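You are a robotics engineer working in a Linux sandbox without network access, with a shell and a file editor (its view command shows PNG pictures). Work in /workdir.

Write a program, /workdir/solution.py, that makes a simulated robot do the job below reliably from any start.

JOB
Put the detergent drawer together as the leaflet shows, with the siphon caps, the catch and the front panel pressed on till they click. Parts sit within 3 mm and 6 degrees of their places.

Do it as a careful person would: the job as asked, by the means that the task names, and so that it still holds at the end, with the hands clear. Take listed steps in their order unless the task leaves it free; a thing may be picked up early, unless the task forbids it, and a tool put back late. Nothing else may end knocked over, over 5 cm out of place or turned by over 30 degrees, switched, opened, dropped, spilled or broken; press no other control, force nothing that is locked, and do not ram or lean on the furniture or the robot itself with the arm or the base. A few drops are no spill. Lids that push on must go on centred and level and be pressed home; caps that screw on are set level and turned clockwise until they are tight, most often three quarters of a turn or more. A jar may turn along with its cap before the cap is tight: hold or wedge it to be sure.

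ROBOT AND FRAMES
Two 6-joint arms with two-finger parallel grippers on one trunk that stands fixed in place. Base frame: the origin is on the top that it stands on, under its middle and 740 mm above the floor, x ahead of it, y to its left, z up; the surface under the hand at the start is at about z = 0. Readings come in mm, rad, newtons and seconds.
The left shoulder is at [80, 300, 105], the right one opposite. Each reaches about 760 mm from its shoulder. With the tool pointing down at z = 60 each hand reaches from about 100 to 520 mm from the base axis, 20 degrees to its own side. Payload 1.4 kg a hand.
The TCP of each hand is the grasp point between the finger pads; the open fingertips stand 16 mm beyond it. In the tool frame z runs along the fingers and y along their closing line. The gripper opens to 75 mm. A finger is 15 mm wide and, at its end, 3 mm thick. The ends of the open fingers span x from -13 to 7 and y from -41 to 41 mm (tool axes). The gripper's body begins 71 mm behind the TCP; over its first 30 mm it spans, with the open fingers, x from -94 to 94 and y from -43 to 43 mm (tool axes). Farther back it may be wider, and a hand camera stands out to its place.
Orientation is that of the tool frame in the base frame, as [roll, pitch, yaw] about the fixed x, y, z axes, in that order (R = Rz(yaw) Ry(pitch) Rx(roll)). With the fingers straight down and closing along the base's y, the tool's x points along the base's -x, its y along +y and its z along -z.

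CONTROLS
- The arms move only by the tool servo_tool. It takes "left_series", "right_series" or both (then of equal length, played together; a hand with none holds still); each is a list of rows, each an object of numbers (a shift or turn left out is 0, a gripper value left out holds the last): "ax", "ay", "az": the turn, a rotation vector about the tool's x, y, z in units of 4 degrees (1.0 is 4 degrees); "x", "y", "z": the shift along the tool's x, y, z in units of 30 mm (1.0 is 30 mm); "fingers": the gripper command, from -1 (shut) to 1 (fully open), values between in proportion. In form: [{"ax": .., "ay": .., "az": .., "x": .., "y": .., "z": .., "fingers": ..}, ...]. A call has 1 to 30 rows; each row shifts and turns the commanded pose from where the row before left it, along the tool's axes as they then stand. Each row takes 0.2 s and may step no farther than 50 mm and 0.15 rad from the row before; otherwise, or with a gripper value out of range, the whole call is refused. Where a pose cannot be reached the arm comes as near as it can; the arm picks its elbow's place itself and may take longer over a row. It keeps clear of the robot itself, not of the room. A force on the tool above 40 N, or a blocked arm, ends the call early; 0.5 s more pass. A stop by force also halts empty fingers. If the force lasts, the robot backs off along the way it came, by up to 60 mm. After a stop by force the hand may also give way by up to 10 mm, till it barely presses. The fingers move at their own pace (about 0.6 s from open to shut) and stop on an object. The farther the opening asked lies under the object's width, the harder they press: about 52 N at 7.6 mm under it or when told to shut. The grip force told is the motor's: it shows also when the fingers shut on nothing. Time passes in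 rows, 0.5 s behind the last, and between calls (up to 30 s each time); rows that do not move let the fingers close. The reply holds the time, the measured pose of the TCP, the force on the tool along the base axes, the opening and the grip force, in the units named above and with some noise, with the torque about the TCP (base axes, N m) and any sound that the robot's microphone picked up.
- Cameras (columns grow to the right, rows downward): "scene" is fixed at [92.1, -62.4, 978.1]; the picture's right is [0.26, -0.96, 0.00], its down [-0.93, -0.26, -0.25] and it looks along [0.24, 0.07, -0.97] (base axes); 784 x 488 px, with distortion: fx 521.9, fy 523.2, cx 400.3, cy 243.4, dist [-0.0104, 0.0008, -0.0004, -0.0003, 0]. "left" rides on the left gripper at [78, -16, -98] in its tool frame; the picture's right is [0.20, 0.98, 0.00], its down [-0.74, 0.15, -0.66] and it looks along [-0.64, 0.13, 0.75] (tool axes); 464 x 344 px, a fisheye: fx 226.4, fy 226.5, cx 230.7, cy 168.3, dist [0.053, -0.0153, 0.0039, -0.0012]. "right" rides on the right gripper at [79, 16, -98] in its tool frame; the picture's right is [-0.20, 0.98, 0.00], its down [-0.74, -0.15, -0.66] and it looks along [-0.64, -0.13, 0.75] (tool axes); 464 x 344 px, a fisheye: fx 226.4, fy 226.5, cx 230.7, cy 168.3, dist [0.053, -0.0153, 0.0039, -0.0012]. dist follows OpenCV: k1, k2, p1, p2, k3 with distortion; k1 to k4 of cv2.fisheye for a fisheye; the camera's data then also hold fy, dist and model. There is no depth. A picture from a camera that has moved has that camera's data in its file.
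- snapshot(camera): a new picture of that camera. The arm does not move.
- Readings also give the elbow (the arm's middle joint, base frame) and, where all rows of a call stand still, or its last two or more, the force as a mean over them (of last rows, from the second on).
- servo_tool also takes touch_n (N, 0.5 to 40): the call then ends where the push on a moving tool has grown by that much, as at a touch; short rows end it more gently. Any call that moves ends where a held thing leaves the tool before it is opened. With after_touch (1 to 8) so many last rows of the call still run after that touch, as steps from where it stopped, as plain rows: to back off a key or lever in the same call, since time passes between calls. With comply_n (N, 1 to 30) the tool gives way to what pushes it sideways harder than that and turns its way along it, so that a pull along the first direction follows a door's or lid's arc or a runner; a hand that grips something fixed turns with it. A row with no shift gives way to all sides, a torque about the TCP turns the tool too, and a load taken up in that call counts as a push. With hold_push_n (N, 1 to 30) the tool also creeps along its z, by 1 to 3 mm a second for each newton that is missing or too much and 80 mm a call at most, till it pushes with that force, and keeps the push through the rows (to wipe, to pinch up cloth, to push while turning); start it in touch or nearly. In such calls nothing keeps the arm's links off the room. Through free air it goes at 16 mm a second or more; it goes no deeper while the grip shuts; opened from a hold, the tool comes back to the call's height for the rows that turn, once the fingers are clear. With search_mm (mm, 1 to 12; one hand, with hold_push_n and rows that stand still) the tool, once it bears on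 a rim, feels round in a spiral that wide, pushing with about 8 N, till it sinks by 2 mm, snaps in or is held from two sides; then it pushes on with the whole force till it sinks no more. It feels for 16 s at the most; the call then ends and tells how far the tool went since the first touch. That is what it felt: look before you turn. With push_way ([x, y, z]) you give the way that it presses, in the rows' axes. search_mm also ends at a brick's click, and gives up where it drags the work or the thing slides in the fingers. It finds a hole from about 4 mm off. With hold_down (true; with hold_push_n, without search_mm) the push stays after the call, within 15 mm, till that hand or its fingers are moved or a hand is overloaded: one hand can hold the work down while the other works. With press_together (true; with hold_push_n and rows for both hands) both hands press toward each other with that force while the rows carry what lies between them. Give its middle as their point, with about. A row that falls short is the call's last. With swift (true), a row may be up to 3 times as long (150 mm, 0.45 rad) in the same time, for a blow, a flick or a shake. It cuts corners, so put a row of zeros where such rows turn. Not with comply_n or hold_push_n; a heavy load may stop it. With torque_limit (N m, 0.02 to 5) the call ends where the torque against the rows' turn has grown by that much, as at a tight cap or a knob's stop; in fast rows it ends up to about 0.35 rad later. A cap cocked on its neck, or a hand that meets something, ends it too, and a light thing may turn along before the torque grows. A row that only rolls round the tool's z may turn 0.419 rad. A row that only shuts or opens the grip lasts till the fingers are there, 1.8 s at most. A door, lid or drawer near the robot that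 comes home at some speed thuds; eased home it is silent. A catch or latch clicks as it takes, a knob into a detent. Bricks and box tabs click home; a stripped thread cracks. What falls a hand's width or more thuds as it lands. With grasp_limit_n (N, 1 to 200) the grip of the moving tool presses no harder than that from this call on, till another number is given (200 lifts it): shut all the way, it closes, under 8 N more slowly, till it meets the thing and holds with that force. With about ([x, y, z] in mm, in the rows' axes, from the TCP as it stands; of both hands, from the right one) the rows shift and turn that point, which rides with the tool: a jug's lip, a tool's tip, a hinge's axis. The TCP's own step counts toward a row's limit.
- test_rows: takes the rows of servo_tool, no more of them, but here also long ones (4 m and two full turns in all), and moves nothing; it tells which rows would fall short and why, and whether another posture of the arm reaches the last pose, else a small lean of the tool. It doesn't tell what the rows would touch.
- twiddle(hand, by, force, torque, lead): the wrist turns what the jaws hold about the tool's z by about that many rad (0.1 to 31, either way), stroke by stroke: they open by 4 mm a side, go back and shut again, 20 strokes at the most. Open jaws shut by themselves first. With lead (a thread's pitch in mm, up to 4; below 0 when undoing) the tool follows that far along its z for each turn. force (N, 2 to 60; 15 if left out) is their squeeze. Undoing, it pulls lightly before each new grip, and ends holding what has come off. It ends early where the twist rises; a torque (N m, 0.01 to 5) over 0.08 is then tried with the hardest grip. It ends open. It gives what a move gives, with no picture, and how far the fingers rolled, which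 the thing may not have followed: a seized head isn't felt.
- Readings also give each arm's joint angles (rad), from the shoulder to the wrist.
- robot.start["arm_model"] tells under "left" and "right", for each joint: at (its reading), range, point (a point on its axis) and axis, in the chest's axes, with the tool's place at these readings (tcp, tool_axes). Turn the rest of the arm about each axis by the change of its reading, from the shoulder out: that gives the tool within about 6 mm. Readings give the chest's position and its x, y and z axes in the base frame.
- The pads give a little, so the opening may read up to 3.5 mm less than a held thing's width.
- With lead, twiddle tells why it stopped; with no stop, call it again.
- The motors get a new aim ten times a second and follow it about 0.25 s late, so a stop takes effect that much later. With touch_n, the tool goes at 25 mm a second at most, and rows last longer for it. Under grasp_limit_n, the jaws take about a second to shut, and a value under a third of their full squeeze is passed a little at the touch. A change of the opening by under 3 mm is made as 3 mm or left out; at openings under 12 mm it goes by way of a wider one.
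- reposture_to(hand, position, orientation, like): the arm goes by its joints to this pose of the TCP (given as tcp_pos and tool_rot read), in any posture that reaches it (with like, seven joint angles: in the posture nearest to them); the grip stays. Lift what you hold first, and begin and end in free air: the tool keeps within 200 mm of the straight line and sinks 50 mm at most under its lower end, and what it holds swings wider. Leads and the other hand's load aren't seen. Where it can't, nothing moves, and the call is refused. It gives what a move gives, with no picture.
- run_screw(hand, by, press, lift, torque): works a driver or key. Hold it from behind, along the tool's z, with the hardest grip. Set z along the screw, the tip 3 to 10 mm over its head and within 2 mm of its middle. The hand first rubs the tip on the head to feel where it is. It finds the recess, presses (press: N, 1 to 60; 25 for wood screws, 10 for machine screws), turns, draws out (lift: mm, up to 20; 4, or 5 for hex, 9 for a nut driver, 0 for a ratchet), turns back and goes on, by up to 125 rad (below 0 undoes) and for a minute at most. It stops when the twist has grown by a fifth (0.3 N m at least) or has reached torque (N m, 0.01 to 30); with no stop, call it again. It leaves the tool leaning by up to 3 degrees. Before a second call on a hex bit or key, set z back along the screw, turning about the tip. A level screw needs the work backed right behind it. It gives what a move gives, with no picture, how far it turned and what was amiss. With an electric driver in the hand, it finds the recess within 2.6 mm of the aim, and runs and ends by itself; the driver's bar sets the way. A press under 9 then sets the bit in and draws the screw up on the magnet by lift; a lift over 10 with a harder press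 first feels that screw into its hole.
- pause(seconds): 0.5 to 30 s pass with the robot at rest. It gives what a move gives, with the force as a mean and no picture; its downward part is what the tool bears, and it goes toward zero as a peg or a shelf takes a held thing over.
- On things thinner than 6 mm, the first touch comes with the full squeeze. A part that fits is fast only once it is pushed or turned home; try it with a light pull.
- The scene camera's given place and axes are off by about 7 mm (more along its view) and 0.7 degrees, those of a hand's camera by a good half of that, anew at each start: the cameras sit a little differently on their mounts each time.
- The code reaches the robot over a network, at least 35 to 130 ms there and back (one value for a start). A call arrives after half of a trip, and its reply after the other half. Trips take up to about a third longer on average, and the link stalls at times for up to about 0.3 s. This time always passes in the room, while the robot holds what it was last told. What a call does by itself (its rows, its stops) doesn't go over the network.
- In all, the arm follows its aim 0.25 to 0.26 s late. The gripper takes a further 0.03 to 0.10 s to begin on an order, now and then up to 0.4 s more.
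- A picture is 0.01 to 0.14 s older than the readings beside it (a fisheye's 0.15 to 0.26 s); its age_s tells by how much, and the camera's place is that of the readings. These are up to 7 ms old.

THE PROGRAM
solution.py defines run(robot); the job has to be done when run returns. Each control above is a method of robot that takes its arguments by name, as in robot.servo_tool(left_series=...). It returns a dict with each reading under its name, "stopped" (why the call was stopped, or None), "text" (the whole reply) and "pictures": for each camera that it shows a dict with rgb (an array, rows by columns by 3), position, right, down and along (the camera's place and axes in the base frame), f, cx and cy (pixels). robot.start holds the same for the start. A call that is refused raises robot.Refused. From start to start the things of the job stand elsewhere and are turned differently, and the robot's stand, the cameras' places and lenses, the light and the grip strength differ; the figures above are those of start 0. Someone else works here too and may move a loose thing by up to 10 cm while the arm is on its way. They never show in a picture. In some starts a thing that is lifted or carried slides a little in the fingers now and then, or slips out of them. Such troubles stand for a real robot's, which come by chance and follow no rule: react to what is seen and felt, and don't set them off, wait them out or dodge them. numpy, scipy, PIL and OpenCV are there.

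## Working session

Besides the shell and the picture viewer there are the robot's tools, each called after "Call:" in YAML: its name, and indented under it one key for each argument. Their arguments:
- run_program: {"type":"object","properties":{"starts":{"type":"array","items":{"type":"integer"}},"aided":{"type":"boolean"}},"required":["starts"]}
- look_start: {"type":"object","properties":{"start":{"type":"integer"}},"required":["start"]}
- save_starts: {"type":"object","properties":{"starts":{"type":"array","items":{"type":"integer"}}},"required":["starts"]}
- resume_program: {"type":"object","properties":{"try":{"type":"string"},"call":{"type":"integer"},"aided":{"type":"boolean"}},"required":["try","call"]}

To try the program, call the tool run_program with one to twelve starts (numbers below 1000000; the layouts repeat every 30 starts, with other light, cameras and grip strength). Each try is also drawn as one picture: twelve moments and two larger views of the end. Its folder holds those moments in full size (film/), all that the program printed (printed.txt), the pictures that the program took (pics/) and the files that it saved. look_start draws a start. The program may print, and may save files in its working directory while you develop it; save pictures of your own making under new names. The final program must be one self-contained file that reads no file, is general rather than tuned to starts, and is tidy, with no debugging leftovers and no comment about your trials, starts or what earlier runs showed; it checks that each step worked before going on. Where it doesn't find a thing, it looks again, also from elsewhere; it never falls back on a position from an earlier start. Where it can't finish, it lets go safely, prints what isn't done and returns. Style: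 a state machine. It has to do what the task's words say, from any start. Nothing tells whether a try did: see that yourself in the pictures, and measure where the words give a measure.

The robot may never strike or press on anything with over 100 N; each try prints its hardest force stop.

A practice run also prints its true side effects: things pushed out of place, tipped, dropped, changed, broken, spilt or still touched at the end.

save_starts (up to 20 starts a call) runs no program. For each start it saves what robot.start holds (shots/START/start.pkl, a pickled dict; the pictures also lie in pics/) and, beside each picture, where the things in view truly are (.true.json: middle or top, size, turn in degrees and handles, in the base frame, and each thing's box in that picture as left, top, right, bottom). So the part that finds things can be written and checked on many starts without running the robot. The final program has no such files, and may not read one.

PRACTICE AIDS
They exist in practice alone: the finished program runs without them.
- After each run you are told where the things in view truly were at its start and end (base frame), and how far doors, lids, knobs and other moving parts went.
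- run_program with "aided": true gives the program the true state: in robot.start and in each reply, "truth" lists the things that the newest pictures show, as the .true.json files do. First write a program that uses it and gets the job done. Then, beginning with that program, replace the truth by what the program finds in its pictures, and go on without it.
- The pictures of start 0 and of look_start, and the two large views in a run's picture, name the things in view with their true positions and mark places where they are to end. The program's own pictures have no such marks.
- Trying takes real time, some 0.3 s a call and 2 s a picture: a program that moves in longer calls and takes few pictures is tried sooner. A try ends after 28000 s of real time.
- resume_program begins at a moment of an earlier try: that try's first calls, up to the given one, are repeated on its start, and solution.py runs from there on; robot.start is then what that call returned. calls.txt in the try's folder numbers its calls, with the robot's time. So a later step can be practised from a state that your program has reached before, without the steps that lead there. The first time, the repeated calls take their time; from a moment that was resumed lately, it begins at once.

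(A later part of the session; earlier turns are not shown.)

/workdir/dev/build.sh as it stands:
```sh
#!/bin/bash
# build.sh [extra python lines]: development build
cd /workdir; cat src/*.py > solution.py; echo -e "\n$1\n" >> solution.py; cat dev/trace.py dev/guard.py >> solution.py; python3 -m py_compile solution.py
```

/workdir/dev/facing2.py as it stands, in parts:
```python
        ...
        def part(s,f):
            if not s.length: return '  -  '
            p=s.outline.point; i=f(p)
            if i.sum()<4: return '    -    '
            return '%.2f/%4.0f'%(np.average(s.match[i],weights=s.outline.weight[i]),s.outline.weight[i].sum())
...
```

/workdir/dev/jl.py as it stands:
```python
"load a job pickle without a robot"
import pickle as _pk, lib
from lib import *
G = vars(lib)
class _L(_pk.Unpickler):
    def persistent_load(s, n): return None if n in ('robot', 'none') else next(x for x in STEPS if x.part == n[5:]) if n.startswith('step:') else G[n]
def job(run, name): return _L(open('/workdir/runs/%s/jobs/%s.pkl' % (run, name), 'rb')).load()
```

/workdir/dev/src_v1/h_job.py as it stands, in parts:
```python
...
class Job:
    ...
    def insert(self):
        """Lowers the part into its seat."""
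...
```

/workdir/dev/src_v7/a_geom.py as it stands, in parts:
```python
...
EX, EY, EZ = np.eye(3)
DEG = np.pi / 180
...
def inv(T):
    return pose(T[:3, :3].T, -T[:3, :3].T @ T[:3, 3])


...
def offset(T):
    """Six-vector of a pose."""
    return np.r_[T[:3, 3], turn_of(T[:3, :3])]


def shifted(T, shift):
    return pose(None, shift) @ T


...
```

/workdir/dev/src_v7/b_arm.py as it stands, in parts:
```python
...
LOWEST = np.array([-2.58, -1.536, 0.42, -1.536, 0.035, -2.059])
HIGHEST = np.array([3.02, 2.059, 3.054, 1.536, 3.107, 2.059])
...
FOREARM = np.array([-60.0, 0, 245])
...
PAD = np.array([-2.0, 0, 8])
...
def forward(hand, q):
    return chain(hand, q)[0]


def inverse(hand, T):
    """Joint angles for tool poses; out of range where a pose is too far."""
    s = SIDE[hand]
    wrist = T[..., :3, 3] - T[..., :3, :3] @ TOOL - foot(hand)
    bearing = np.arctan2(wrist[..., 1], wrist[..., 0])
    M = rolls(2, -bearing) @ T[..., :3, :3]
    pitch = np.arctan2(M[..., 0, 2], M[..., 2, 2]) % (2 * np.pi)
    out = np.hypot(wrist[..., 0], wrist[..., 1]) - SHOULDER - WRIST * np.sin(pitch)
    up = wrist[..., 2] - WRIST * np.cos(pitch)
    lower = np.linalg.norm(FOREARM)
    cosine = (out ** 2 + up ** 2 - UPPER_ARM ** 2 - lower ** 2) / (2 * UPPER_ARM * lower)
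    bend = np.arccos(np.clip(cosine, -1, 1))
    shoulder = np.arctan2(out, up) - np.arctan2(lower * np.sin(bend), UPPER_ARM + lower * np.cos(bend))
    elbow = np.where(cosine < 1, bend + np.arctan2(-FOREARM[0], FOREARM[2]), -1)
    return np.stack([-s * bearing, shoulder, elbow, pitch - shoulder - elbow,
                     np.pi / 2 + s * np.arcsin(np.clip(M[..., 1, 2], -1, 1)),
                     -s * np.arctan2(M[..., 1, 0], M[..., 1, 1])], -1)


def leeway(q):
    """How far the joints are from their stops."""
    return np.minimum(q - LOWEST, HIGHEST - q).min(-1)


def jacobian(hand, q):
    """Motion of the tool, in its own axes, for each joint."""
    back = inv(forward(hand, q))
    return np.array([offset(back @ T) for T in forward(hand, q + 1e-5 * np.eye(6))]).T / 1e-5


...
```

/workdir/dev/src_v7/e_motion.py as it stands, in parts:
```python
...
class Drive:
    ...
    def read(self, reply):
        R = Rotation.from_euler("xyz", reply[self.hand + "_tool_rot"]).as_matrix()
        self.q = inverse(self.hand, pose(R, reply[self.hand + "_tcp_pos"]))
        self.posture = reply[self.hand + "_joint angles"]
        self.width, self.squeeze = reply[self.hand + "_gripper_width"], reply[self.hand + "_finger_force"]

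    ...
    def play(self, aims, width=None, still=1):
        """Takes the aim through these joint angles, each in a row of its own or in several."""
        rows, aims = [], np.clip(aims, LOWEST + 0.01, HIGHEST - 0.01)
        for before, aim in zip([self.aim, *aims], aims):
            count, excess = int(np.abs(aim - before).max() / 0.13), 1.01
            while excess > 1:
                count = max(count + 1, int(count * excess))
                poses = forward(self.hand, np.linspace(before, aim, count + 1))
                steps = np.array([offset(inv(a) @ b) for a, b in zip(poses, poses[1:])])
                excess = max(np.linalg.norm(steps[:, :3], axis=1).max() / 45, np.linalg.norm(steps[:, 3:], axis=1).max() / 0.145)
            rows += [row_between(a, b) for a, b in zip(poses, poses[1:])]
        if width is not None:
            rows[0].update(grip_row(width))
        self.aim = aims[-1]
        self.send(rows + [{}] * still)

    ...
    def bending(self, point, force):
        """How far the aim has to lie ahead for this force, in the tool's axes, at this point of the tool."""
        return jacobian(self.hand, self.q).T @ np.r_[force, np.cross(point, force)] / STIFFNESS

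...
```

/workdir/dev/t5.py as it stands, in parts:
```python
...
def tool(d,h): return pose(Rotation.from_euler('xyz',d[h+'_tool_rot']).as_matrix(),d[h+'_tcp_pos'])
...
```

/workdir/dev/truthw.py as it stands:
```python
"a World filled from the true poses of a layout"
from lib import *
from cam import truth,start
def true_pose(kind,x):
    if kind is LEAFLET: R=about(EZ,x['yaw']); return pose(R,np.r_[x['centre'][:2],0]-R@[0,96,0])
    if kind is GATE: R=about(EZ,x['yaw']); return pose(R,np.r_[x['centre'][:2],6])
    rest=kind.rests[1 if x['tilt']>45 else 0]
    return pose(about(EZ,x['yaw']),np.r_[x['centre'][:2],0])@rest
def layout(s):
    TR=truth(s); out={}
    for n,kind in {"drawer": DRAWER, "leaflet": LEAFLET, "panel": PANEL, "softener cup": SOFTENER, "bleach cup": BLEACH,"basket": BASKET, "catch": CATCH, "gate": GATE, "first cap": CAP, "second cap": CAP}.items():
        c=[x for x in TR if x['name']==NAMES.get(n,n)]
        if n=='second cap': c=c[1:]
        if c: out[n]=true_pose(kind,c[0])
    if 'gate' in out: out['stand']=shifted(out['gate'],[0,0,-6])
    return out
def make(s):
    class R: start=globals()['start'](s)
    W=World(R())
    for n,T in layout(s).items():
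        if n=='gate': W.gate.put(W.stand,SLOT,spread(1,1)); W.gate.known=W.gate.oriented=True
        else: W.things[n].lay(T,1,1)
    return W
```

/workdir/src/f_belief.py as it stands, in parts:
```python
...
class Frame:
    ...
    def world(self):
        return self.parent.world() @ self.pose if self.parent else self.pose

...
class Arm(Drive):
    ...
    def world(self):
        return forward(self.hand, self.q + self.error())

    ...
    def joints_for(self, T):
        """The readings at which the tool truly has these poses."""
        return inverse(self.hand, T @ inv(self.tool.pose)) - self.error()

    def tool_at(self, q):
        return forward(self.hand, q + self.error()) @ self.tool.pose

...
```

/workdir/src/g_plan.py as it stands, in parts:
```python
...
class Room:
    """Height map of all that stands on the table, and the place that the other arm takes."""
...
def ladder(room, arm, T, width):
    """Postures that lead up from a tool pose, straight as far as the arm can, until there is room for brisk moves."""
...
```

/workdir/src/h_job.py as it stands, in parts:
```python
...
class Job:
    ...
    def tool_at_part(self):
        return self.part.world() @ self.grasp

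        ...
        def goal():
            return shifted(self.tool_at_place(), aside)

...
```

```bash
cd /workdir; python3 - <<'EOF'
import re
p='src/b_arm.py'; s=open(p).read()
s=s.replace("    elbow = np.where(cosine < 1, bend + np.arctan2(-FOREARM[0], FOREARM[2]), -1)\n","    elbow = bend + np.arctan2(-FOREARM[0], FOREARM[2])\n")
s=s.replace('''def jacobian(hand, q):''','''def in_range(q):
    """The nearest joint angles that the arm can have; beyond its reach it stays stretched toward the goal."""
    overstretch = np.maximum(LOWEST[2] + 0.01 - np.asarray(q)[..., 2:3], 0)
    return np.clip(q + overstretch * [0, -0.49, 1, -0.51, 0, 0], LOWEST + 0.01, HIGHEST - 0.01)


def jacobian(hand, q):''')
open(p,'w').write(s)
p='src/e_motion.py'; s=open(p).read()
s=s.replace("rows, aims = [], np.clip(aims, LOWEST + 0.01, HIGHEST - 0.01)","rows, aims = [], in_range(aims)")
open(p,'w').write(s)
EOF
cat > /tmp/a.py <<'EOF'
import sys; sys.path.insert(0,'/workdir/dev')
from jl import *
J=job('027_start186','125_straddle'); g=J.tool_at_part()
for h in (0,10,20,26,30,40,50,80): q=J.arm.joints_for(shifted(g,h*EZ)); print(h,q,leeway(q).round(2), six:=offset(inv(shifted(g,h*EZ))@J.arm.tool_at(in_range(q))), J.arm.tool_at(in_range(q))[:3,3]-shifted(g,h*EZ)[:3,3])
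print(np.array(ladder(Room(J.world),J.arm,shifted(g,26*EZ),70)))
EOF
python3 /tmp/a.py; dev/t.sh 027_start184 148 178; dev/t.sh 027_start191 120 140
```

```text
0 [-0.24  0.94  0.64  1.22  1.56 -0.09] 0.22 [ 0.  0.  0. -0. -0. -0.] [-0.  0. -0.]
10 [-0.24  0.97  0.55  1.28  1.56 -0.09] 0.13 [ 0. -0. -0. -0. -0. -0.] [-0. -0. -0.]
20 [-0.24  1.02  0.41  1.37  1.56 -0.09] -0.01 [ 0.53 -0.05  0.08 -0.   -0.   -0.  ] [-0.47 -0.13 -0.22]
26 [-0.24  1.09  0.24  1.47  1.56 -0.09] -0.18 [ 3.12 -0.32  0.49 -0.    0.   -0.  ] [-2.8  -0.76 -1.28]
30 [-0.24  1.09  0.24  1.47  1.56 -0.09] -0.18 [ 4.85 -0.49  0.87 -0.    0.   -0.  ] [-4.33 -1.18 -2.1 ]
40 [-0.24  1.07  0.24  1.49  1.56 -0.09] -0.18 [ 9.27 -0.92  1.96 -0.    0.   -0.  ] [-8.2  -2.23 -4.3 ]
50 [-0.24  1.05  0.24  1.51  1.56 -0.09] -0.18 [13.81 -1.37  3.24  0.   -0.   -0.  ] [-12.13  -3.3   -6.71]
80 [-0.24  1.    0.24  1.56  1.56 -0.09] -0.18 [27.97 -2.73  8.17  0.    0.   -0.  ] [-24.17  -6.58 -15.14]
[[-0.24  1.09  0.24  1.47  1.56 -0.09]
 [-0.24  1.06  0.24  1.47  1.56 -0.09]]
148 off 0.78 [-0.44 -0.56 15.51] [-0.47 0.35 0.2 ] inhand [-0.29 0.33 -1.42 0.86 0.56 0.89]
149 r 6 [439.9 -7.3 64.6] F [1.6 -0.6 2.8] w 29.0 49.3 
149 glide short by [-0.4 -1. 0.9] vs seat [0.96 -0.22 3.14 0.19 0.2 0.07]
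149 sink to 4.0 got 3.1
149 lower catch
150 r 4 [440.5 -7.2 62.6] F [-2.0 -2.4 4.1] w 29.0 49.4 
150 glide short by [-0.6 -0.2 -4.2] vs seat [1.33 -0.97 1.24 -0.15 -0.07 0.04]
150 sink to -3.0 got 1.2
150 press catch
151 r 3 [440.6 -7.6 59.7] F [-2.9 -3.8 13.3] w 29.0 49.2 
152 r 3 [439.7 -8.5 58.5] F [-2.2 -3.8 18.0] w 29.0 49.3 
153 r 3 [438.2 -9.3 55.4] F [-2.5 -3.2 21.8] w 29.0 49.7 
154 r 3 [440.7 -7.5 60.5] F [-0.6 -1.5 4.9] w 29.0 49.9 stopped in row 3 (right hand): the arm was blocked
154 recover catch
154 release catch
155 r 3 [440.9 -7.0 62.7] F [-4.2 -1.3 1.3] w 29.0 49.8
157 r 2 [440.2 -8.3 61.0] F [-2.5 -1.5 0.1] w 50.1 0.1
158 r 11 [440.2 -8.9 125.6] F [-0.2 -1.0 -4.3] w 50.1 0.2
159 check catch
160 checked catch taps 0 [0.3 -0.19 1.7 -0.39 -1.36 -1.21] push
160 push catch
161 r 23 [274.0 -437.5 397.3] F [0.4 1.7 -4.5] w 0.0 36.9
162 l 27 [436.3 0.0 108.9] F [-6.3 7.5 -2.2] w 0.0 34.8
163 l 4 [434.3 1.9 95.7] F [0.3 -1.8 2.8] w 0.0 35.2
164 l 8 [434.9 1.0 89.9] F [1.0 0.2 3.0] w 0.0 34.7
165 off 0.47 [-0.38 -0.07 6.01] [0.47 0.15 -0.26]
166 l 5 [435.1 1.1 84.3] F [1.7 -1.6 4.5] w 0.0 34.8
166 glide short by [0.1 -0. -2.5]
166 sink to -2.0 got 0.5
167 l 3 [433.5 -0.2 81.5] F [0.8 -2.5 12.8] w 0.0 34.8
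168 l 3 [433.1 -0.3 79.7] F [-2.2 0.6 14.8] w 0.0 35.3
169 l 3 [432.2 -0.5 78.0] F [-1.4 0.1 21.8] w 0.0 34.6
170 l 3 [430.8 1.4 74.2] F [-0.6 2.1 23.8] w 0.0 35.8 heard: snap
171 l 4 [435.4 2.5 82.7] F [-1.3 -0.7 5.0] w 0.0 34.5
172 l 3 [435.0 2.2 83.6] F [-3.3 3.8 -1.0] w 0.0 34.4
173 l 7 [436.1 0.5 108.6] F [1.7 -1.5 -2.0] w 0.0 34.3
173 check catch
173 checked catch taps 0 [0. 0. 0. 0. 0. 0.] click accept
173 accept catch
173 next_step catch
173 plan gate
173 plan gate right w 12 pad [0. 0. 58.] -30 -30 [407. -199. 37.] final
173 reach gate
174 l 30 [270.8 444.1 390.7] F [2.1 -3.0 3.3] w 0.0 35.5
175 l 3 [270.5 443.9 390.2] F [2.7 -1.4 3.5] w 0.0 35.0
176 r 25 [393.4 -218.4 97.7] F [0.2 -0.2 2.9] w 74.6 0.0
177 straddle gate
178 r 4 [397.1 -219.4 123.9] F [5.7 0.7 2.3] w 32.1 0.1
120 r 8 [462.9 -31.2 78.5] F [10.3 2.9 0.8] w 29.2 52.1 
122 off 0.69 [0.05 -0.68 15.07] [-0.02 0.25 -0.01] inhand [-0.18 0.08 -1.29 -0.29 0.59 -0.01]
123 r 6 [462.9 -30.7 67.1] F [9.6 3.8 1.8] w 29.2 52.8 
123 glide short by [-0.1 0. 0.2] vs seat [0. 0.13 3.82 0.03 0.01 0.06]
123 sink to 4.0 got 3.8
123 lower catch
124 r 4 [462.7 -30.2 64.6] F [10.2 3.7 3.8] w 29.2 52.8 
124 glide short by [0.2 -0.6 -4.4] vs seat [-0.6 0.03 1.42 0.25 0.03 0.13]
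124 sink to -3.0 got 1.4
124 press catch
125 r 3 [462.3 -31.3 63.1] F [7.5 2.9 9.4] w 29.2 52.5 
126 r 3 [462.0 -31.6 62.6] F [1.4 0.5 12.6] w 29.2 52.5 
127 r 3 [461.2 -32.1 61.8] F [3.3 0.7 17.5] w 29.2 52.6 
128 r 3 [459.2 -33.2 59.8] F [2.5 0.6 21.7] w 29.2 52.4 
129 r 3 [458.8 -33.8 59.3] F [0.5 0.1 24.6] w 29.2 52.2 
130 r 4 [462.9 -30.2 64.5] F [-3.6 -1.5 -1.3] w 29.2 52.4 
130 release catch
131 r 3 [462.8 -30.2 64.6] F [-1.6 -1.5 -1.4] w 29.2 52.5 
133 r 2 [462.7 -30.1 64.6] F [-0.4 -1.0 -0.1] w 50.2 0.1 
134 r 9 [463.8 -30.7 114.8] F [2.0 0.9 -0.9] w 50.2 0.1 
135 check catch
136 checked catch taps 0 [-0.25 0.37 1.65 0.34 0.64 -0.89] push
136 push catch
137 l 24 [273.2 444.3 391.4] F [1.9 -2.4 -3.5] w 0.0 41.0 
138 r 10 [464.7 -33.3 99.1] F [9.3 2.9 2.5] w 0.0 39.6 
139 r 4 [462.5 -31.7 90.4] F [8.5 3.7 1.4] w 0.0 40.0 
140 r 8 [463.5 -32.0 84.3] F [-1.9 -2.2 2.0] w 0.0 39.9 
```

```bash
cd /workdir; cat dev/rl.py | head -20; cat > /tmp/a.py <<'EOF'
import sys,glob,os,re; sys.path.insert(0,'/workdir/dev')
from jl import *
rows=[]
for f in sorted(glob.glob('/workdir/runs/02[2-7]*/jobs/*_press.pkl')):
    run=f.split('/')[3]; n=int(os.path.basename(f).split('_')[0])
    try: J=job(run,os.path.basename(f)[:-4])
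    except Exception as e: continue
    arm=J.arm; tool=arm.tool.world()
    per=arm.bending(PAD,-tool[2,:3])+0.1*(arm.joints_for(shifted(tool,-EZ))-arm.q)
    L=[l for l in open('/workdir/runs/%s/trace.txt'%run) if re.match(r'\[(\d+) ',l) and n<int(re.match(r'\[(\d+) ',l).group(1))<=n+5 and 'servo' in l]
    f_=0; last=None
    for l in L:
        if ' 3 rows' not in l: break
        f_=min(max(f_+4.5,8),26); last=l
        if 'snap' in l or 'stopped' in l: break
    if last is None: continue
    aim=arm.aim+f_*per; lag=aim-arm.q; d=offset(inv(forward(arm.hand,arm.q))@forward(arm.hand,aim))
    F=re.findall(r'F \[([^\]]*)\]',last)[0]
    rows.append((np.linalg.norm(d[:3]),run,J.part.name,f_,lag,np.linalg.norm(d[3:])/DEG,F,'BLOCK' if 'blocked' in last else 'snap' if 'snap' in last else 'none'))
rows.sort(key=lambda r:-r[0])
for r in rows[:22]: print('%.0f'%r[0],*r[1:4],r[4],'%.0f'%r[5],*r[6:])
print(len(rows),[ (k,sum(r[-1]==k for r in rows)) for k in ('BLOCK','snap','none')])
for r in rows[22:]:
    if r[-1]!='snap': print('%.0f'%r[0],*r[1:4],r[4],'%.0f'%r[5],*r[6:])
import collections
print(collections.Counter((r[2].split()[-1],r[3]) for r in rows if r[-1]=='snap'))
EOF
python3 /tmp/a.py
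```

```text
"reading a run's log"
import pickle,glob
def load(run):
    f=open(glob.glob('/workdir/runs/'+run+'*/log.pkl')[0] if '/' not in run else run,'rb'); out=[]
    while True:
        try: out.append(pickle.load(f))
        except Exception: break
    calls=[c for c in out if c[0]!='belief']; beliefs={c[1]['n']:c for c in out if c[0]=='belief'}
    return calls,beliefs
161 023_start170 catch 26.0 [0.01 0.14 0.12 0.05 0.39 0.01] 29 0.3, -0.9, 2.8 BLOCK
157 027_start184 catch 21.5 [0.01 0.15 0.11 0.24 0.18 0.01] 31 -0.6, -1.5, 4.9 BLOCK
134 023_start179 catch 26.0 [0.01 0.17 0.12 0.05 0.22 0.01] 23 1.3, -1.1, 29.3 snap
128 027_start187 first cap 21.5 [ 0.01  0.14  0.1   0.01 -0.26  0.01] 21 -2.7, -4.0, 22.7 snap
125 022_start164 catch 21.5 [0.01 0.12 0.11 0.05 0.26 0.01] 22 6.3, 0.4, 21.8 snap
123 023_start177 second cap 26.0 [0.   0.15 0.13 0.02 0.24 0.01] 22 1.0, -0.2, 29.8 snap
120 023_start173 first cap 21.5 [0.01 0.14 0.09 0.04 0.28 0.01] 22 -1.4, -0.6, 24.8 snap
118 022_start161 first cap 21.5 [-0.    0.13  0.1   0.04 -0.26  0.01] 22 -0.2, 1.5, 25.3 snap
117 027_start191 catch 26.0 [0.01 0.13 0.12 0.05 0.22 0.01] 21 0.5, 0.1, 24.6 none
116 022_start161 second cap 26.0 [0.   0.13 0.11 0.01 0.33 0.01] 24 -0.2, -2.3, 28.8 snap
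115 022_start161 catch 26.0 [0.01 0.12 0.12 0.05 0.23 0.01] 21 -0.1, -0.8, 22.9 none
114 022_start157 catch 26.0 [ 0.    0.13  0.1   0.01 -0.22  0.01] 18 -0.7, -1.4, 23.2 snap
113 022_start163 catch 26.0 [ 0.    0.15  0.11  0.04 -0.22  0.  ] 21 0.8, 0.3, 28.6 snap
113 023_start177 catch 17.0 [0.01 0.12 0.09 0.08 0.21 0.01] 21 -2.7, -1.5, 21.1 snap
110 027_start189 first cap 26.0 [0.   0.13 0.13 0.02 0.24 0.01] 21 1.2, -1.2, 29.3 snap
109 023_start170 first cap 21.5 [ 0.01  0.12  0.1   0.02  0.28 -0.  ] 21 0.8, 1.5, 25.1 snap
105 023_start171 first cap 21.5 [ 0.01  0.12  0.09  0.04 -0.26  0.01] 21 -0.7, 0.3, 24.6 snap
105 023_start171 catch 17.0 [0.01 0.11 0.09 0.11 0.19 0.01] 21 -0.2, -2.1, 21.1 snap
103 023_start174 catch 17.0 [0.01 0.11 0.09 0.05 0.22 0.01] 19 -1.3, -1.9, 21.7 snap
102 023_start174 first cap 21.5 [ 0.    0.12  0.09  0.01 -0.27 -0.01] 20 0.5, -0.6, 24.5 snap
102 027_start184 first cap 21.5 [ 0.01  0.12  0.11 -0.01 -0.19  0.01] 17 -0.9, 2.8, 24.2 snap
100 027_start182 catch 17.0 [0.   0.11 0.09 0.02 0.22 0.01] 18 -1.3, 2.1, 22.0 snap
136 [('BLOCK', 2), ('snap', 128), ('none', 6)]
89 023_start175 catch 26.0 [ 0.01  0.13  0.11  0.02 -0.01 -0.01] 15 -0.3, -0.2, 23.5 none
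41 027_start188 panel 26.0 [-0.01  0.06  0.1  -0.12 -0.12 -0.01] 7 2.2, 1.5, 34.1 none
40 027_start188 panel 26.0 [-0.    0.05  0.11 -0.09 -0.09 -0.  ] 6 2.3, 0.6, 32.0 none
40 027_start188 panel 26.0 [-0.    0.05  0.1  -0.09 -0.1   0.  ] 7 0.6, 0.9, 30.8 none
Counter({('cap', 21.5): 22, ('cap', 12.5): 21, ('panel', 8): 21, ('cap', 17.0): 15, ('catch', 21.5): 11, ('catch', 17.0): 10, ('catch', 26.0): 7, ('cap', 26.0): 7, ('cap', 8): 6, ('panel', 12.5): 4, ('catch', 12.5): 3, ('panel', 17.0): 1})
```

```bash
cd /workdir; dev/build.sh "LIMIT=5400\nOVERLAYS=True"; cd dev; (timeout 500 python3 smoke.py 0 2>&1 | tail -2; timeout 400 python3 fake.py 'range(0,8)' ) > /tmp/f1.txt 2>&1 & cd /workdir/dev; timeout 560 python3 surv.py 2>&1 | tail -35 | cut -c1-200; wait; cat /tmp/f1.txt
```

```text
145 11s drawer ****** panel *****- gate ***-** |
156 15s drawer ****** panel *-**-* gate ****-* |
157 13s drawer *****- panel ..**-* gate ****-- | softener cup:14 ****** gate:16 ****-- second cap:13 ****--
158 15s drawer ***-** panel .***** gate *-*--* |
159 16s drawer .****- panel .***** gate .....* | gate:7 .....* first cap:5 .....* second cap:? ......
160 20s drawer .***** panel ...*-* gate ..*--* | panel:1 ...*-* gate:2 ..*--*
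161 13s drawer ****** panel ****-* gate ***--* |
162 15s drawer ****** panel *-**-* gate ****-- |
163 14s drawer ****** panel ****** gate ***--* |
164 12s drawer *****- panel **-*-* gate ....** | gate:2 ....** first cap:1 ....** second cap:? ......
165 17s drawer ****** panel *-.*-* gate ****-* | panel:2 *-.*-*
166 16s drawer ****** panel *-**-* gate .****- |
167 9s drawer ****** panel **-*-* gate ***-** |
[194 0s] finish second cap cpu 20
[196 0s] plans/taps panel:3/3 catch:1/0 gate:1/0 basket:1/0 bleach:1/0 softener:1/0 first:1/0 second:2/0
0 rows 2057 calls 196 pics 114 sim 529 cpu 21
1 rows 2406 calls 229 pics 128 sim 619 cpu 23
2 rows 2556 calls 242 pics 137 sim 656 cpu 26
3 rows 2309 calls 218 pics 121 sim 593 cpu 21 noway:catch
4 rows 2453 calls 232 pics 130 sim 630 cpu 20
5 rows 1856 calls 179 pics 107 sim 479 cpu 10
6 rows 1989 calls 185 pics 107 sim 509 cpu 16
7 rows 2281 calls 217 pics 123 sim 586 cpu 18
```

Call:
run_program:
  starts: [192,193,194,195,196,197,198,199,200,201,202,203]
  aided: true

```text
start 192: the program ran to its end; ended at 797 s after 429 calls; force stops 0; side effects: none; picture: runs/028_start192/film.png
truly, at the start (base frame, mm): detergent drawer middle [316.0, 167.0, 23.0], turned -88.0 degrees; softener cup middle [228.0, -3.0, 28.0], turned -44.0 degrees; bleach cup middle [503.0, 45.0, 28.0], turned 7.0 degrees; tablet basket middle [452.0, 392.0, 28.0], turned -100.0 degrees; liquid gate middle [398.0, -110.0, 37.0], turned -90.0 degrees; siphon cap middle [350.0, -18.0, 34.0], turned -122.0 degrees; siphon cap middle [422.0, -15.0, 14.0], turned -80.0 degrees; release catch middle [320.0, 51.0, 10.0], turned 165.0 degrees; drawer front panel middle [207.0, 377.0, 15.0], turned -42.0 degrees; detergent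 drawer leaflet middle [689.0, 178.0, 133.0], turned -86.0 degrees
truly, at the end (base frame, mm): detergent drawer middle [320.0, 169.0, 23.0], turned -89.0 degrees; softener cup middle [259.0, 131.0, 32.0], turned -89.0 degrees; bleach cup middle [348.0, 132.0, 32.0], turned 91.0 degrees; tablet basket middle [243.0, 197.0, 32.0], turned 91.0 degrees; liquid gate middle [385.0, 199.0, 35.0], turned -89.0 degrees; siphon cap middle [348.0, 132.0, 43.0], turned -89.0 degrees; siphon cap middle [259.0, 131.0, 43.0], turned -160.0 degrees; release catch middle [413.0, 134.0, 48.0], turned 91.0 degrees; drawer front panel middle [195.0, 167.0, 36.0], turned -89.0 degrees
[315 584s] inspect first cap cpu 58
[394 733s] inspect second cap cpu 77
[426 786s] finish second cap cpu 81
[428 797s] plans/taps panel:3/3 catch:3/0 gate:1/0 basket:1/0 bleach:1/0 softener:1/0 first:2/0 second:4/0

start 193: the program ran to its end; ended at 784 s after 447 calls; force stops 0; side effects: none; picture: runs/028_start193/film.png
truly, at the start (base frame, mm): detergent drawer middle [375.0, -26.0, 23.0], turned 83.0 degrees; softener cup middle [566.0, -292.0, 28.0], turned -127.0 degrees; bleach cup middle [384.0, 314.0, 28.0], turned -145.0 degrees; tablet basket middle [104.0, 98.0, 28.0], turned 94.0 degrees; liquid gate middle [398.0, -310.0, 37.0], turned -90.0 degrees; siphon cap middle [172.0, -248.0, 14.0], turned -101.0 degrees; siphon cap middle [489.0, -183.0, 34.0], turned -125.0 degrees; release catch middle [411.0, -154.0, 10.0], turned 55.0 degrees; drawer front panel middle [304.0, 112.0, 15.0], turned -5.0 degrees; detergent drawer leaflet middle [670.0, 112.0, 133.0], turned -86.0 degrees
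truly, at the end (base frame, mm): detergent drawer middle [374.0, -23.0, 23.0], turned 84.0 degrees; softener cup middle [438.0, 7.0, 32.0], turned -96.0 degrees; bleach cup middle [352.0, 16.0, 32.0], turned -96.0 degrees; tablet basket middle [448.0, -61.0, 32.0], turned -96.0 degrees; liquid gate middle [306.0, -46.0, 35.0], turned 84.0 degrees; siphon cap middle [352.0, 16.0, 43.0], turned -10.0 degrees; siphon cap middle [438.0, 7.0, 43.0], turned 121.0 degrees; release catch middle [286.0, 22.0, 48.0], turned -96.0 degrees; drawer front panel middle [499.0, -36.0, 36.0], turned 84.0 degrees
[221 413s]   NO ROUTE right
[443 770s] finish second cap cpu 76
[446 784s] plans/taps panel:4/3 catch:2/0 gate:1/0 basket:2/0 bleach:1/1 softener:1/0 first:2/0 second:1/0

start 194: the program ran to its end; ended at 633 s after 345 calls; force stops 0; side effects: none; picture: runs/028_start194/film.png
truly, at the start (base frame, mm): detergent drawer middle [392.0, 6.0, 23.0], turned -79.0 degrees; softener cup middle [172.0, -202.0, 28.0], turned 9.0 degrees; bleach cup middle [559.0, 273.0, 28.0], turned 63.0 degrees; tablet basket middle [381.0, 256.0, 28.0], turned -45.0 degrees; liquid gate middle [398.0, -310.0, 37.0], turned -90.0 degrees; siphon cap middle [271.0, -220.0, 34.0], turned -105.0 degrees; siphon cap middle [523.0, -171.0, 14.0], turned 3.0 degrees; release catch middle [369.0, -124.0, 10.0], turned -30.0 degrees; drawer front panel middle [196.0, 237.0, 36.0], turned -99.0 degrees; detergent drawer leaflet middle [690.0, 3.0, 133.0], turned -89.0 degrees
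truly, at the end (base frame, mm): detergent drawer middle [396.0, 9.0, 23.0], turned -79.0 degrees; softener cup middle [343.0, -38.0, 32.0], turned -79.0 degrees; bleach cup middle [430.0, -20.0, 32.0], turned 101.0 degrees; tablet basket middle [315.0, 23.0, 32.0], turned 102.0 degrees; liquid gate middle [454.0, 52.0, 35.0], turned -79.0 degrees; siphon cap middle [343.0, -38.0, 43.0], turned -44.0 degrees; siphon cap middle [430.0, -20.0, 43.0], turned 161.0 degrees; release catch middle [494.0, -8.0, 48.0], turned -78.0 degrees; drawer front panel middle [273.0, -15.0, 36.0], turned -78.0 degrees
[341 619s] finish second cap cpu 67
[344 633s] plans/taps panel:1/3 catch:2/0 gate:1/0 basket:1/0 bleach:1/0 softener:1/0 first:2/0 second:1/0

start 195: the program ran to its end; ended at 747 s after 416 calls; force stops 0; side effects: none; picture: runs/028_start195/film.png
truly, at the start (base frame, mm): detergent drawer middle [315.0, 155.0, 23.0], turned -97.0 degrees; softener cup middle [496.0, -23.0, 28.0], turned -2.0 degrees; bleach cup middle [497.0, 451.0, 28.0], turned -88.0 degrees; tablet basket middle [355.0, 288.0, 28.0], turned -93.0 degrees; liquid gate middle [398.0, -160.0, 37.0], turned -90.0 degrees; siphon cap middle [341.0, -147.0, 34.0], turned -86.0 degrees; siphon cap middle [416.0, -34.0, 14.0], turned 149.0 degrees; release catch middle [487.0, 168.0, 10.0], turned 64.0 degrees; drawer front panel middle [315.0, 368.0, 15.0], turned 170.0 degrees; detergent drawer leaflet middle [677.0, 172.0, 133.0], turned -97.0 degrees
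truly, at the end (base frame, mm): detergent drawer middle [321.0, 156.0, 23.0], turned -97.0 degrees; softener cup middle [255.0, 128.0, 32.0], turned 83.0 degrees; bleach cup middle [343.0, 118.0, 32.0], turned 83.0 degrees; tablet basket middle [249.0, 194.0, 32.0], turned -97.0 degrees; liquid gate middle [390.0, 178.0, 35.0], turned -97.0 degrees; siphon cap middle [255.0, 128.0, 43.0], turned -49.0 degrees; siphon cap middle [343.0, 118.0, 43.0], turned 157.0 degrees; release catch middle [408.0, 109.0, 48.0], turned 83.0 degrees; drawer front panel middle [197.0, 171.0, 36.0], turned -97.0 degrees
[413 736s] finish second cap cpu 75
[415 747s] plans/taps panel:2/3 catch:3/0 gate:1/1 basket:1/0 bleach:1/0 softener:1/0 first:2/1 second:1/0

start 196: the program ran to its end; ended at 774 s after 423 calls; force stops 0; side effects: none; picture: runs/028_start196/film.png
truly, at the start (base frame, mm): detergent drawer middle [360.0, 192.0, 23.0], turned -94.0 degrees; softener cup middle [504.0, -45.0, 28.0], turned 70.0 degrees; bleach cup middle [399.0, 514.0, 28.0], turned -162.0 degrees; tablet basket middle [418.0, 390.0, 28.0], turned -91.0 degrees; liquid gate middle [348.0, -110.0, 37.0], turned -90.0 degrees; siphon cap middle [286.0, -73.0, 14.0], turned -39.0 degrees; siphon cap middle [477.0, 24.0, 34.0], turned -102.0 degrees; release catch middle [408.0, -6.0, 10.0], turned 112.0 degrees; drawer front panel middle [238.0, 435.0, 15.0], turned 74.0 degrees; detergent drawer leaflet middle [621.0, 253.0, 133.0], turned -90.0 degrees
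truly, at the end (base frame, mm): detergent drawer middle [363.0, 191.0, 23.0], turned -93.0 degrees; softener cup middle [299.0, 158.0, 32.0], turned 87.0 degrees; bleach cup middle [388.0, 153.0, 32.0], turned 87.0 degrees; tablet basket middle [288.0, 225.0, 32.0], turned 86.0 degrees; liquid gate middle [429.0, 217.0, 35.0], turned -93.0 degrees; siphon cap middle [388.0, 153.0, 43.0], turned 100.0 degrees; siphon cap middle [299.0, 158.0, 43.0], turned 136.0 degrees; release catch middle [452.0, 150.0, 48.0], turned -93.0 degrees; drawer front panel middle [237.0, 198.0, 36.0], turned -93.0 degrees
[420 763s] finish second cap cpu 68
[422 774s] plans/taps panel:3/3 catch:3/0 gate:1/0 basket:1/0 bleach:1/1 softener:1/0 first:2/0 second:1/0

start 197: the program ran to its end; ended at 686 s after 365 calls; force stops 0; side effects: none; picture: runs/028_start197/film.png
truly, at the start (base frame, mm): detergent drawer middle [227.0, 69.0, 23.0], turned -115.0 degrees; softener cup middle [217.0, -124.0, 28.0], turned 18.0 degrees; bleach cup middle [453.0, 237.0, 28.0], turned -106.0 degrees; tablet basket middle [358.0, 301.0, 28.0], turned -81.0 degrees; liquid gate middle [298.0, -260.0, 37.0], turned -90.0 degrees; siphon cap middle [109.0, -98.0, 14.0], turned 104.0 degrees; siphon cap middle [333.0, -146.0, 34.0], turned -79.0 degrees; release catch middle [284.0, -102.0, 14.0], turned -94.0 degrees; drawer front panel middle [222.0, 325.0, 36.0], turned -98.0 degrees; detergent drawer leaflet middle [534.0, -86.0, 133.0], turned -96.0 degrees
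truly, at the end (base frame, mm): detergent drawer middle [232.0, 65.0, 23.0], turned -114.0 degrees; softener cup middle [160.0, 57.0, 32.0], turned 66.0 degrees; bleach cup middle [241.0, 22.0, 32.0], turned 66.0 degrees; tablet basket middle [174.0, 123.0, 32.0], turned -114.0 degrees; liquid gate middle [303.0, 66.0, 35.0], turned -114.0 degrees; siphon cap middle [160.0, 57.0, 43.0], turned -157.0 degrees; siphon cap middle [241.0, 22.0, 43.0], turned -58.0 degrees; release catch middle [301.0, -6.0, 48.0], turned 66.0 degrees; drawer front panel middle [117.0, 117.0, 36.0], turned -115.0 degrees
[362 674s] finish second cap cpu 59
[364 685s] plans/taps panel:1/7 catch:1/0 gate:1/0 basket:1/0 bleach:1/0 softener:1/0 first:1/2 second:2/0

start 198: the program ran to its end; ended at 778 s after 430 calls; force stops 1, the hardest at 40 N; side effects: none; picture: runs/028_start198/film.png
truly, at the start (base frame, mm): detergent drawer middle [357.0, -29.0, 23.0], turned 85.0 degrees; softener cup middle [259.0, -187.0, 28.0], turned 93.0 degrees; bleach cup middle [397.0, 202.0, 28.0], turned -66.0 degrees; tablet basket middle [428.0, 321.0, 28.0], turned 84.0 degrees; liquid gate middle [398.0, -310.0, 37.0], turned -90.0 degrees; siphon cap middle [203.0, -297.0, 34.0], turned -90.0 degrees; siphon cap middle [339.0, -173.0, 34.0], turned -107.0 degrees; release catch middle [414.0, -139.0, 14.0], turned -103.0 degrees; drawer front panel middle [200.0, 181.0, 15.0], turned 110.0 degrees; detergent drawer leaflet middle [714.0, 128.0, 133.0], turned -90.0 degrees
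truly, at the end (base frame, mm): detergent drawer middle [356.0, -30.0, 23.0], turned 85.0 degrees; softener cup middle [421.0, 0.0, 32.0], turned 85.0 degrees; bleach cup middle [333.0, 8.0, 32.0], turned -95.0 degrees; tablet basket middle [429.0, -67.0, 32.0], turned 85.0 degrees; liquid gate middle [289.0, -53.0, 35.0], turned 85.0 degrees; siphon cap middle [333.0, 8.0, 43.0], turned 145.0 degrees; siphon cap middle [421.0, 0.0, 43.0], turned 129.0 degrees; release catch middle [268.0, 14.0, 48.0], turned -94.0 degrees; drawer front panel middle [481.0, -41.0, 36.0], turned 85.0 degrees
halted: right arm: it fell short
[52 124s] recover panel cpu 20
halted: right arm: it fell short
[59 134s] recover panel cpu 20
halted: right arm: it fell short
[66 145s] recover panel cpu 21
halted: right arm: it fell short
[73 155s] recover panel cpu 21
[74 158s] put_away panel cpu 21
halted: right arm: stopped in row 1 (right hand): the force on the tool passed its limit at 40 N (the readings are from after the stop); the commanded pose is now the measured one
[128 264s] recover panel cpu 32
[130 268s] inspect panel cpu 32
[426 764s] finish second cap cpu 69
[429 778s] plans/taps panel:7/3 catch:1/0 gate:1/0 basket:1/2 bleach:1/0 softener:1/0 first:1/0 second:1/0

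start 199: the program ran to its end; ended at 665 s after 361 calls; force stops 0; side effects: none; picture: runs/028_start199/film.png
truly, at the start (base frame, mm): detergent drawer middle [361.0, 28.0, 23.0], turned -101.0 degrees; softener cup middle [221.0, -270.0, 28.0], turned -147.0 degrees; bleach cup middle [524.0, 202.0, 28.0], turned -137.0 degrees; tablet basket middle [372.0, 207.0, 28.0], turned -60.0 degrees; liquid gate middle [398.0, -310.0, 37.0], turned -90.0 degrees; siphon cap middle [162.0, -173.0, 34.0], turned -97.0 degrees; siphon cap middle [463.0, -230.0, 14.0], turned 94.0 degrees; release catch middle [333.0, -152.0, 14.0], turned -123.0 degrees; drawer front panel middle [219.0, 224.0, 36.0], turned -77.0 degrees; detergent drawer leaflet middle [702.0, 2.0, 133.0], turned -91.0 degrees
truly, at the end (base frame, mm): detergent drawer middle [364.0, 25.0, 23.0], turned -102.0 degrees; softener cup middle [297.0, 2.0, 32.0], turned 79.0 degrees; bleach cup middle [383.0, -15.0, 32.0], turned -102.0 degrees; tablet basket middle [295.0, 69.0, 32.0], turned -101.0 degrees; liquid gate middle [434.0, 41.0, 35.0], turned 78.0 degrees; siphon cap middle [383.0, -15.0, 43.0], turned 73.0 degrees; siphon cap middle [297.0, 2.0, 43.0], turned 80.0 degrees; release catch middle [447.0, -29.0, 48.0], turned -101.0 degrees; drawer front panel middle [242.0, 50.0, 36.0], turned -102.0 degrees
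[357 650s] finish second cap cpu 72
[360 665s] plans/taps panel:1/3 catch:1/1 gate:1/0 basket:1/0 bleach:1/3 softener:1/0 first:1/0 second:2/0

start 200: the program ran to its end; ended at 723 s after 411 calls; force stops 0; side effects: none; picture: runs/028_start200/film.png
truly, at the start (base frame, mm): detergent drawer middle [328.0, 93.0, 23.0], turned -66.0 degrees; softener cup middle [579.0, -204.0, 28.0], turned 14.0 degrees; bleach cup middle [523.0, 253.0, 28.0], turned 37.0 degrees; tablet basket middle [411.0, 438.0, 28.0], turned 103.0 degrees; liquid gate middle [398.0, -210.0, 37.0], turned -90.0 degrees; siphon cap middle [295.0, -172.0, 34.0], turned -119.0 degrees; siphon cap middle [343.0, -74.0, 34.0], turned -85.0 degrees; release catch middle [508.0, -14.0, 10.0], turned -152.0 degrees; drawer front panel middle [346.0, 279.0, 15.0], turned 3.0 degrees; detergent drawer leaflet middle [695.0, 182.0, 133.0], turned -96.0 degrees
truly, at the end (base frame, mm): detergent drawer middle [327.0, 96.0, 23.0], turned -66.0 degrees; softener cup middle [286.0, 39.0, 32.0], turned 114.0 degrees; bleach cup middle [366.0, 74.0, 32.0], turned -66.0 degrees; tablet basket middle [245.0, 92.0, 32.0], turned 114.0 degrees; liquid gate middle [375.0, 150.0, 35.0], turned -66.0 degrees; siphon cap middle [366.0, 74.0, 43.0], turned 27.0 degrees; siphon cap middle [286.0, 39.0, 43.0], turned -32.0 degrees; release catch middle [426.0, 100.0, 48.0], turned -67.0 degrees; drawer front panel middle [213.0, 45.0, 36.0], turned -66.0 degrees
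halted: right arm: stopped in row 3 (right hand): the arm was blocked; the commanded pose is now the measured one
[157 306s] recover catch cpu 34
[163 312s] push catch cpu 34
[407 709s] finish second cap cpu 68
[410 723s] plans/taps panel:3/3 catch:2/0 gate:1/1 basket:1/0 bleach:1/0 softener:1/0 first:1/0 second:1/0

start 201: the program crashed; ended at 3707 s after 1135 calls; force stops 0; side effects: none; picture: runs/028_start201/film.png
truly, at the start (base frame, mm): detergent drawer middle [326.0, -11.0, 23.0], turned -94.0 degrees; softener cup middle [183.0, -337.0, 28.0], turned 96.0 degrees; bleach cup middle [552.0, -164.0, 28.0], turned -77.0 degrees; tablet basket middle [511.0, 28.0, 28.0], turned -163.0 degrees; liquid gate middle [398.0, -310.0, 37.0], turned -90.0 degrees; siphon cap middle [302.0, -204.0, 14.0], turned 86.0 degrees; siphon cap middle [462.0, -214.0, 34.0], turned -64.0 degrees; release catch middle [355.0, -129.0, 10.0], turned -147.0 degrees; drawer front panel middle [276.0, 206.0, 15.0], turned -90.0 degrees; detergent drawer leaflet middle [710.0, 9.0, 133.0], turned -88.0 degrees
truly, at the end (base frame, mm): detergent drawer middle [317.0, -20.0, 23.0], turned -97.0 degrees; softener cup middle [183.0, -337.0, 28.0], turned 96.0 degrees; bleach cup middle [552.0, -164.0, 28.0], turned -77.0 degrees; liquid gate middle [398.0, -310.0, 37.0], turned -90.0 degrees; siphon cap middle [302.0, -204.0, 14.0], turned 86.0 degrees; siphon cap middle [462.0, -214.0, 34.0], turned -64.0 degrees; release catch middle [248.0, 27.0, 18.0], turned 104.0 degrees; drawer front panel middle [417.0, 157.0, 36.0], turned -166.0 degrees; detergent drawer leaflet middle [710.0, 9.0, 133.0], turned -88.0 degrees
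[50 174s] inspect panel cpu 83
[54 193s] inspect panel cpu 96
[58 212s] inspect panel cpu 109
[62 231s] inspect panel cpu 121
[66 251s] inspect panel cpu 136
[70 271s] inspect panel cpu 150
[145 475s] checked panel taps 3 [ -6.39 -12.08  -2.34  -1.65  -0.52  -3.02] sd [0.9  1.32 0.93 0.55 0.3  0.36]  lose
[145 475s] lose panel cpu 234
[146 477s] search panel cpu 234
[263 857s] put_away panel cpu 424
[281 900s] inspect panel cpu 435
[285 907s] inspect panel cpu 435
[289 920s] inspect panel cpu 441
[293 926s] inspect panel cpu 442
[297 935s] inspect panel cpu 443
[301 942s] inspect panel cpu 444
[305 957s] inspect panel cpu 450
[309 965s] inspect panel cpu 451
[311 968s] give_up panel cpu 452
[500 1535s] put_away catch cpu 754
[631 1963s] put_away catch cpu 1015
[755 2328s] put_away catch cpu 1211
[891 2809s] put_away catch cpu 1517
[1029 3358s] put_away catch cpu 1888
[1099 3541s] checked catch taps 0 [0. 0. 0. 0. 0. 0.] sd [1.5 1.5 1.5 2.  2.  2. ]  lose
[1099 3541s] lose catch cpu 1972
[1100 3548s] search catch cpu 1972
[1115 3613s] inspect catch cpu 2012
[1117 3625s] sweep catch cpu 2022
[1117 3625s] inspect catch cpu 2022
[1119 3637s] inspect catch cpu 2031
[1121 3648s] sweep catch cpu 2039
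[1121 3648s] inspect catch cpu 2040
[1123 3660s] inspect catch cpu 2048
[1125 3672s] sweep catch cpu 2057
[1125 3672s] inspect catch cpu 2057
[1127 3683s] give_up catch cpu 2063
[1135 3707s] plans/taps
watchdog: whole run too long

start 202: the program ran to its end; ended at 1120 s after 619 calls; force stops 0; side effects: none; picture: runs/028_start202/film.png
truly, at the start (base frame, mm): detergent drawer middle [298.0, 53.0, 23.0], turned -116.0 degrees; softener cup middle [218.0, -147.0, 28.0], turned -1.0 degrees; bleach cup middle [273.0, 287.0, 28.0], turned -96.0 degrees; tablet basket middle [291.0, 452.0, 28.0], turned -161.0 degrees; liquid gate middle [398.0, -260.0, 37.0], turned -90.0 degrees; siphon cap middle [326.0, -212.0, 14.0], turned -49.0 degrees; siphon cap middle [438.0, -152.0, 34.0], turned -86.0 degrees; release catch middle [303.0, -134.0, 10.0], turned 40.0 degrees; drawer front panel middle [369.0, 271.0, 36.0], turned -107.0 degrees; detergent drawer leaflet middle [605.0, 75.0, 133.0], turned -95.0 degrees
truly, at the end (base frame, mm): detergent drawer middle [302.0, 54.0, 23.0], turned -115.0 degrees; softener cup middle [231.0, 47.0, 32.0], turned 65.0 degrees; bleach cup middle [311.0, 10.0, 32.0], turned 65.0 degrees; tablet basket middle [245.0, 113.0, 32.0], turned 64.0 degrees; liquid gate middle [374.0, 53.0, 35.0], turned -115.0 degrees; siphon cap middle [231.0, 47.0, 43.0], turned 93.0 degrees; siphon cap middle [311.0, 10.0, 43.0], turned 165.0 degrees; release catch middle [370.0, -18.0, 48.0], turned 66.0 degrees; drawer front panel middle [188.0, 107.0, 36.0], turned -115.0 degrees
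[421 783s] inspect second cap cpu 76
[437 816s] inspect second cap cpu 80
[560 1009s] put_away second cap cpu 100
[615 1105s] finish second cap cpu 107
[618 1119s] plans/taps panel:1/3 catch:6/0 gate:1/1 basket:1/0 bleach:1/0 softener:1/0 first:1/0 second:7/1

start 203: the program ran to its end; ended at 596 s after 345 calls; force stops 0; side effects: none; picture: runs/028_start203/film.png
truly, at the start (base frame, mm): detergent drawer middle [347.0, 10.0, 23.0], turned -62.0 degrees; softener cup middle [547.0, -257.0, 28.0], turned 106.0 degrees; bleach cup middle [459.0, 240.0, 28.0], turned -151.0 degrees; tablet basket middle [109.0, 165.0, 28.0], turned 156.0 degrees; liquid gate middle [398.0, -310.0, 37.0], turned -90.0 degrees; siphon cap middle [231.0, -171.0, 14.0], turned 35.0 degrees; siphon cap middle [462.0, -230.0, 34.0], turned -90.0 degrees; release catch middle [470.0, -145.0, 14.0], turned -63.0 degrees; drawer front panel middle [313.0, 256.0, 36.0], turned -85.0 degrees; detergent drawer leaflet middle [633.0, 20.0, 133.0], turned -95.0 degrees
truly, at the end (base frame, mm): detergent drawer middle [348.0, 15.0, 23.0], turned -60.0 degrees; softener cup middle [312.0, -47.0, 32.0], turned -60.0 degrees; bleach cup middle [389.0, -3.0, 32.0], turned 120.0 degrees; tablet basket middle [267.0, 3.0, 32.0], turned 120.0 degrees; siphon cap middle [389.0, -3.0, 43.0], turned -95.0 degrees; siphon cap middle [312.0, -47.0, 43.0], turned -46.0 degrees; release catch middle [446.0, 29.0, 48.0], turned -59.0 degrees; drawer front panel middle [239.0, -47.0, 36.0], turned -60.0 degrees
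[342 585s] finish second cap cpu 58
[344 596s] plans/taps panel:1/3 catch:1/1 gate:1/0 basket:1/0 bleach:1/0 softener:1/0 first:3/0 second:1/0
```

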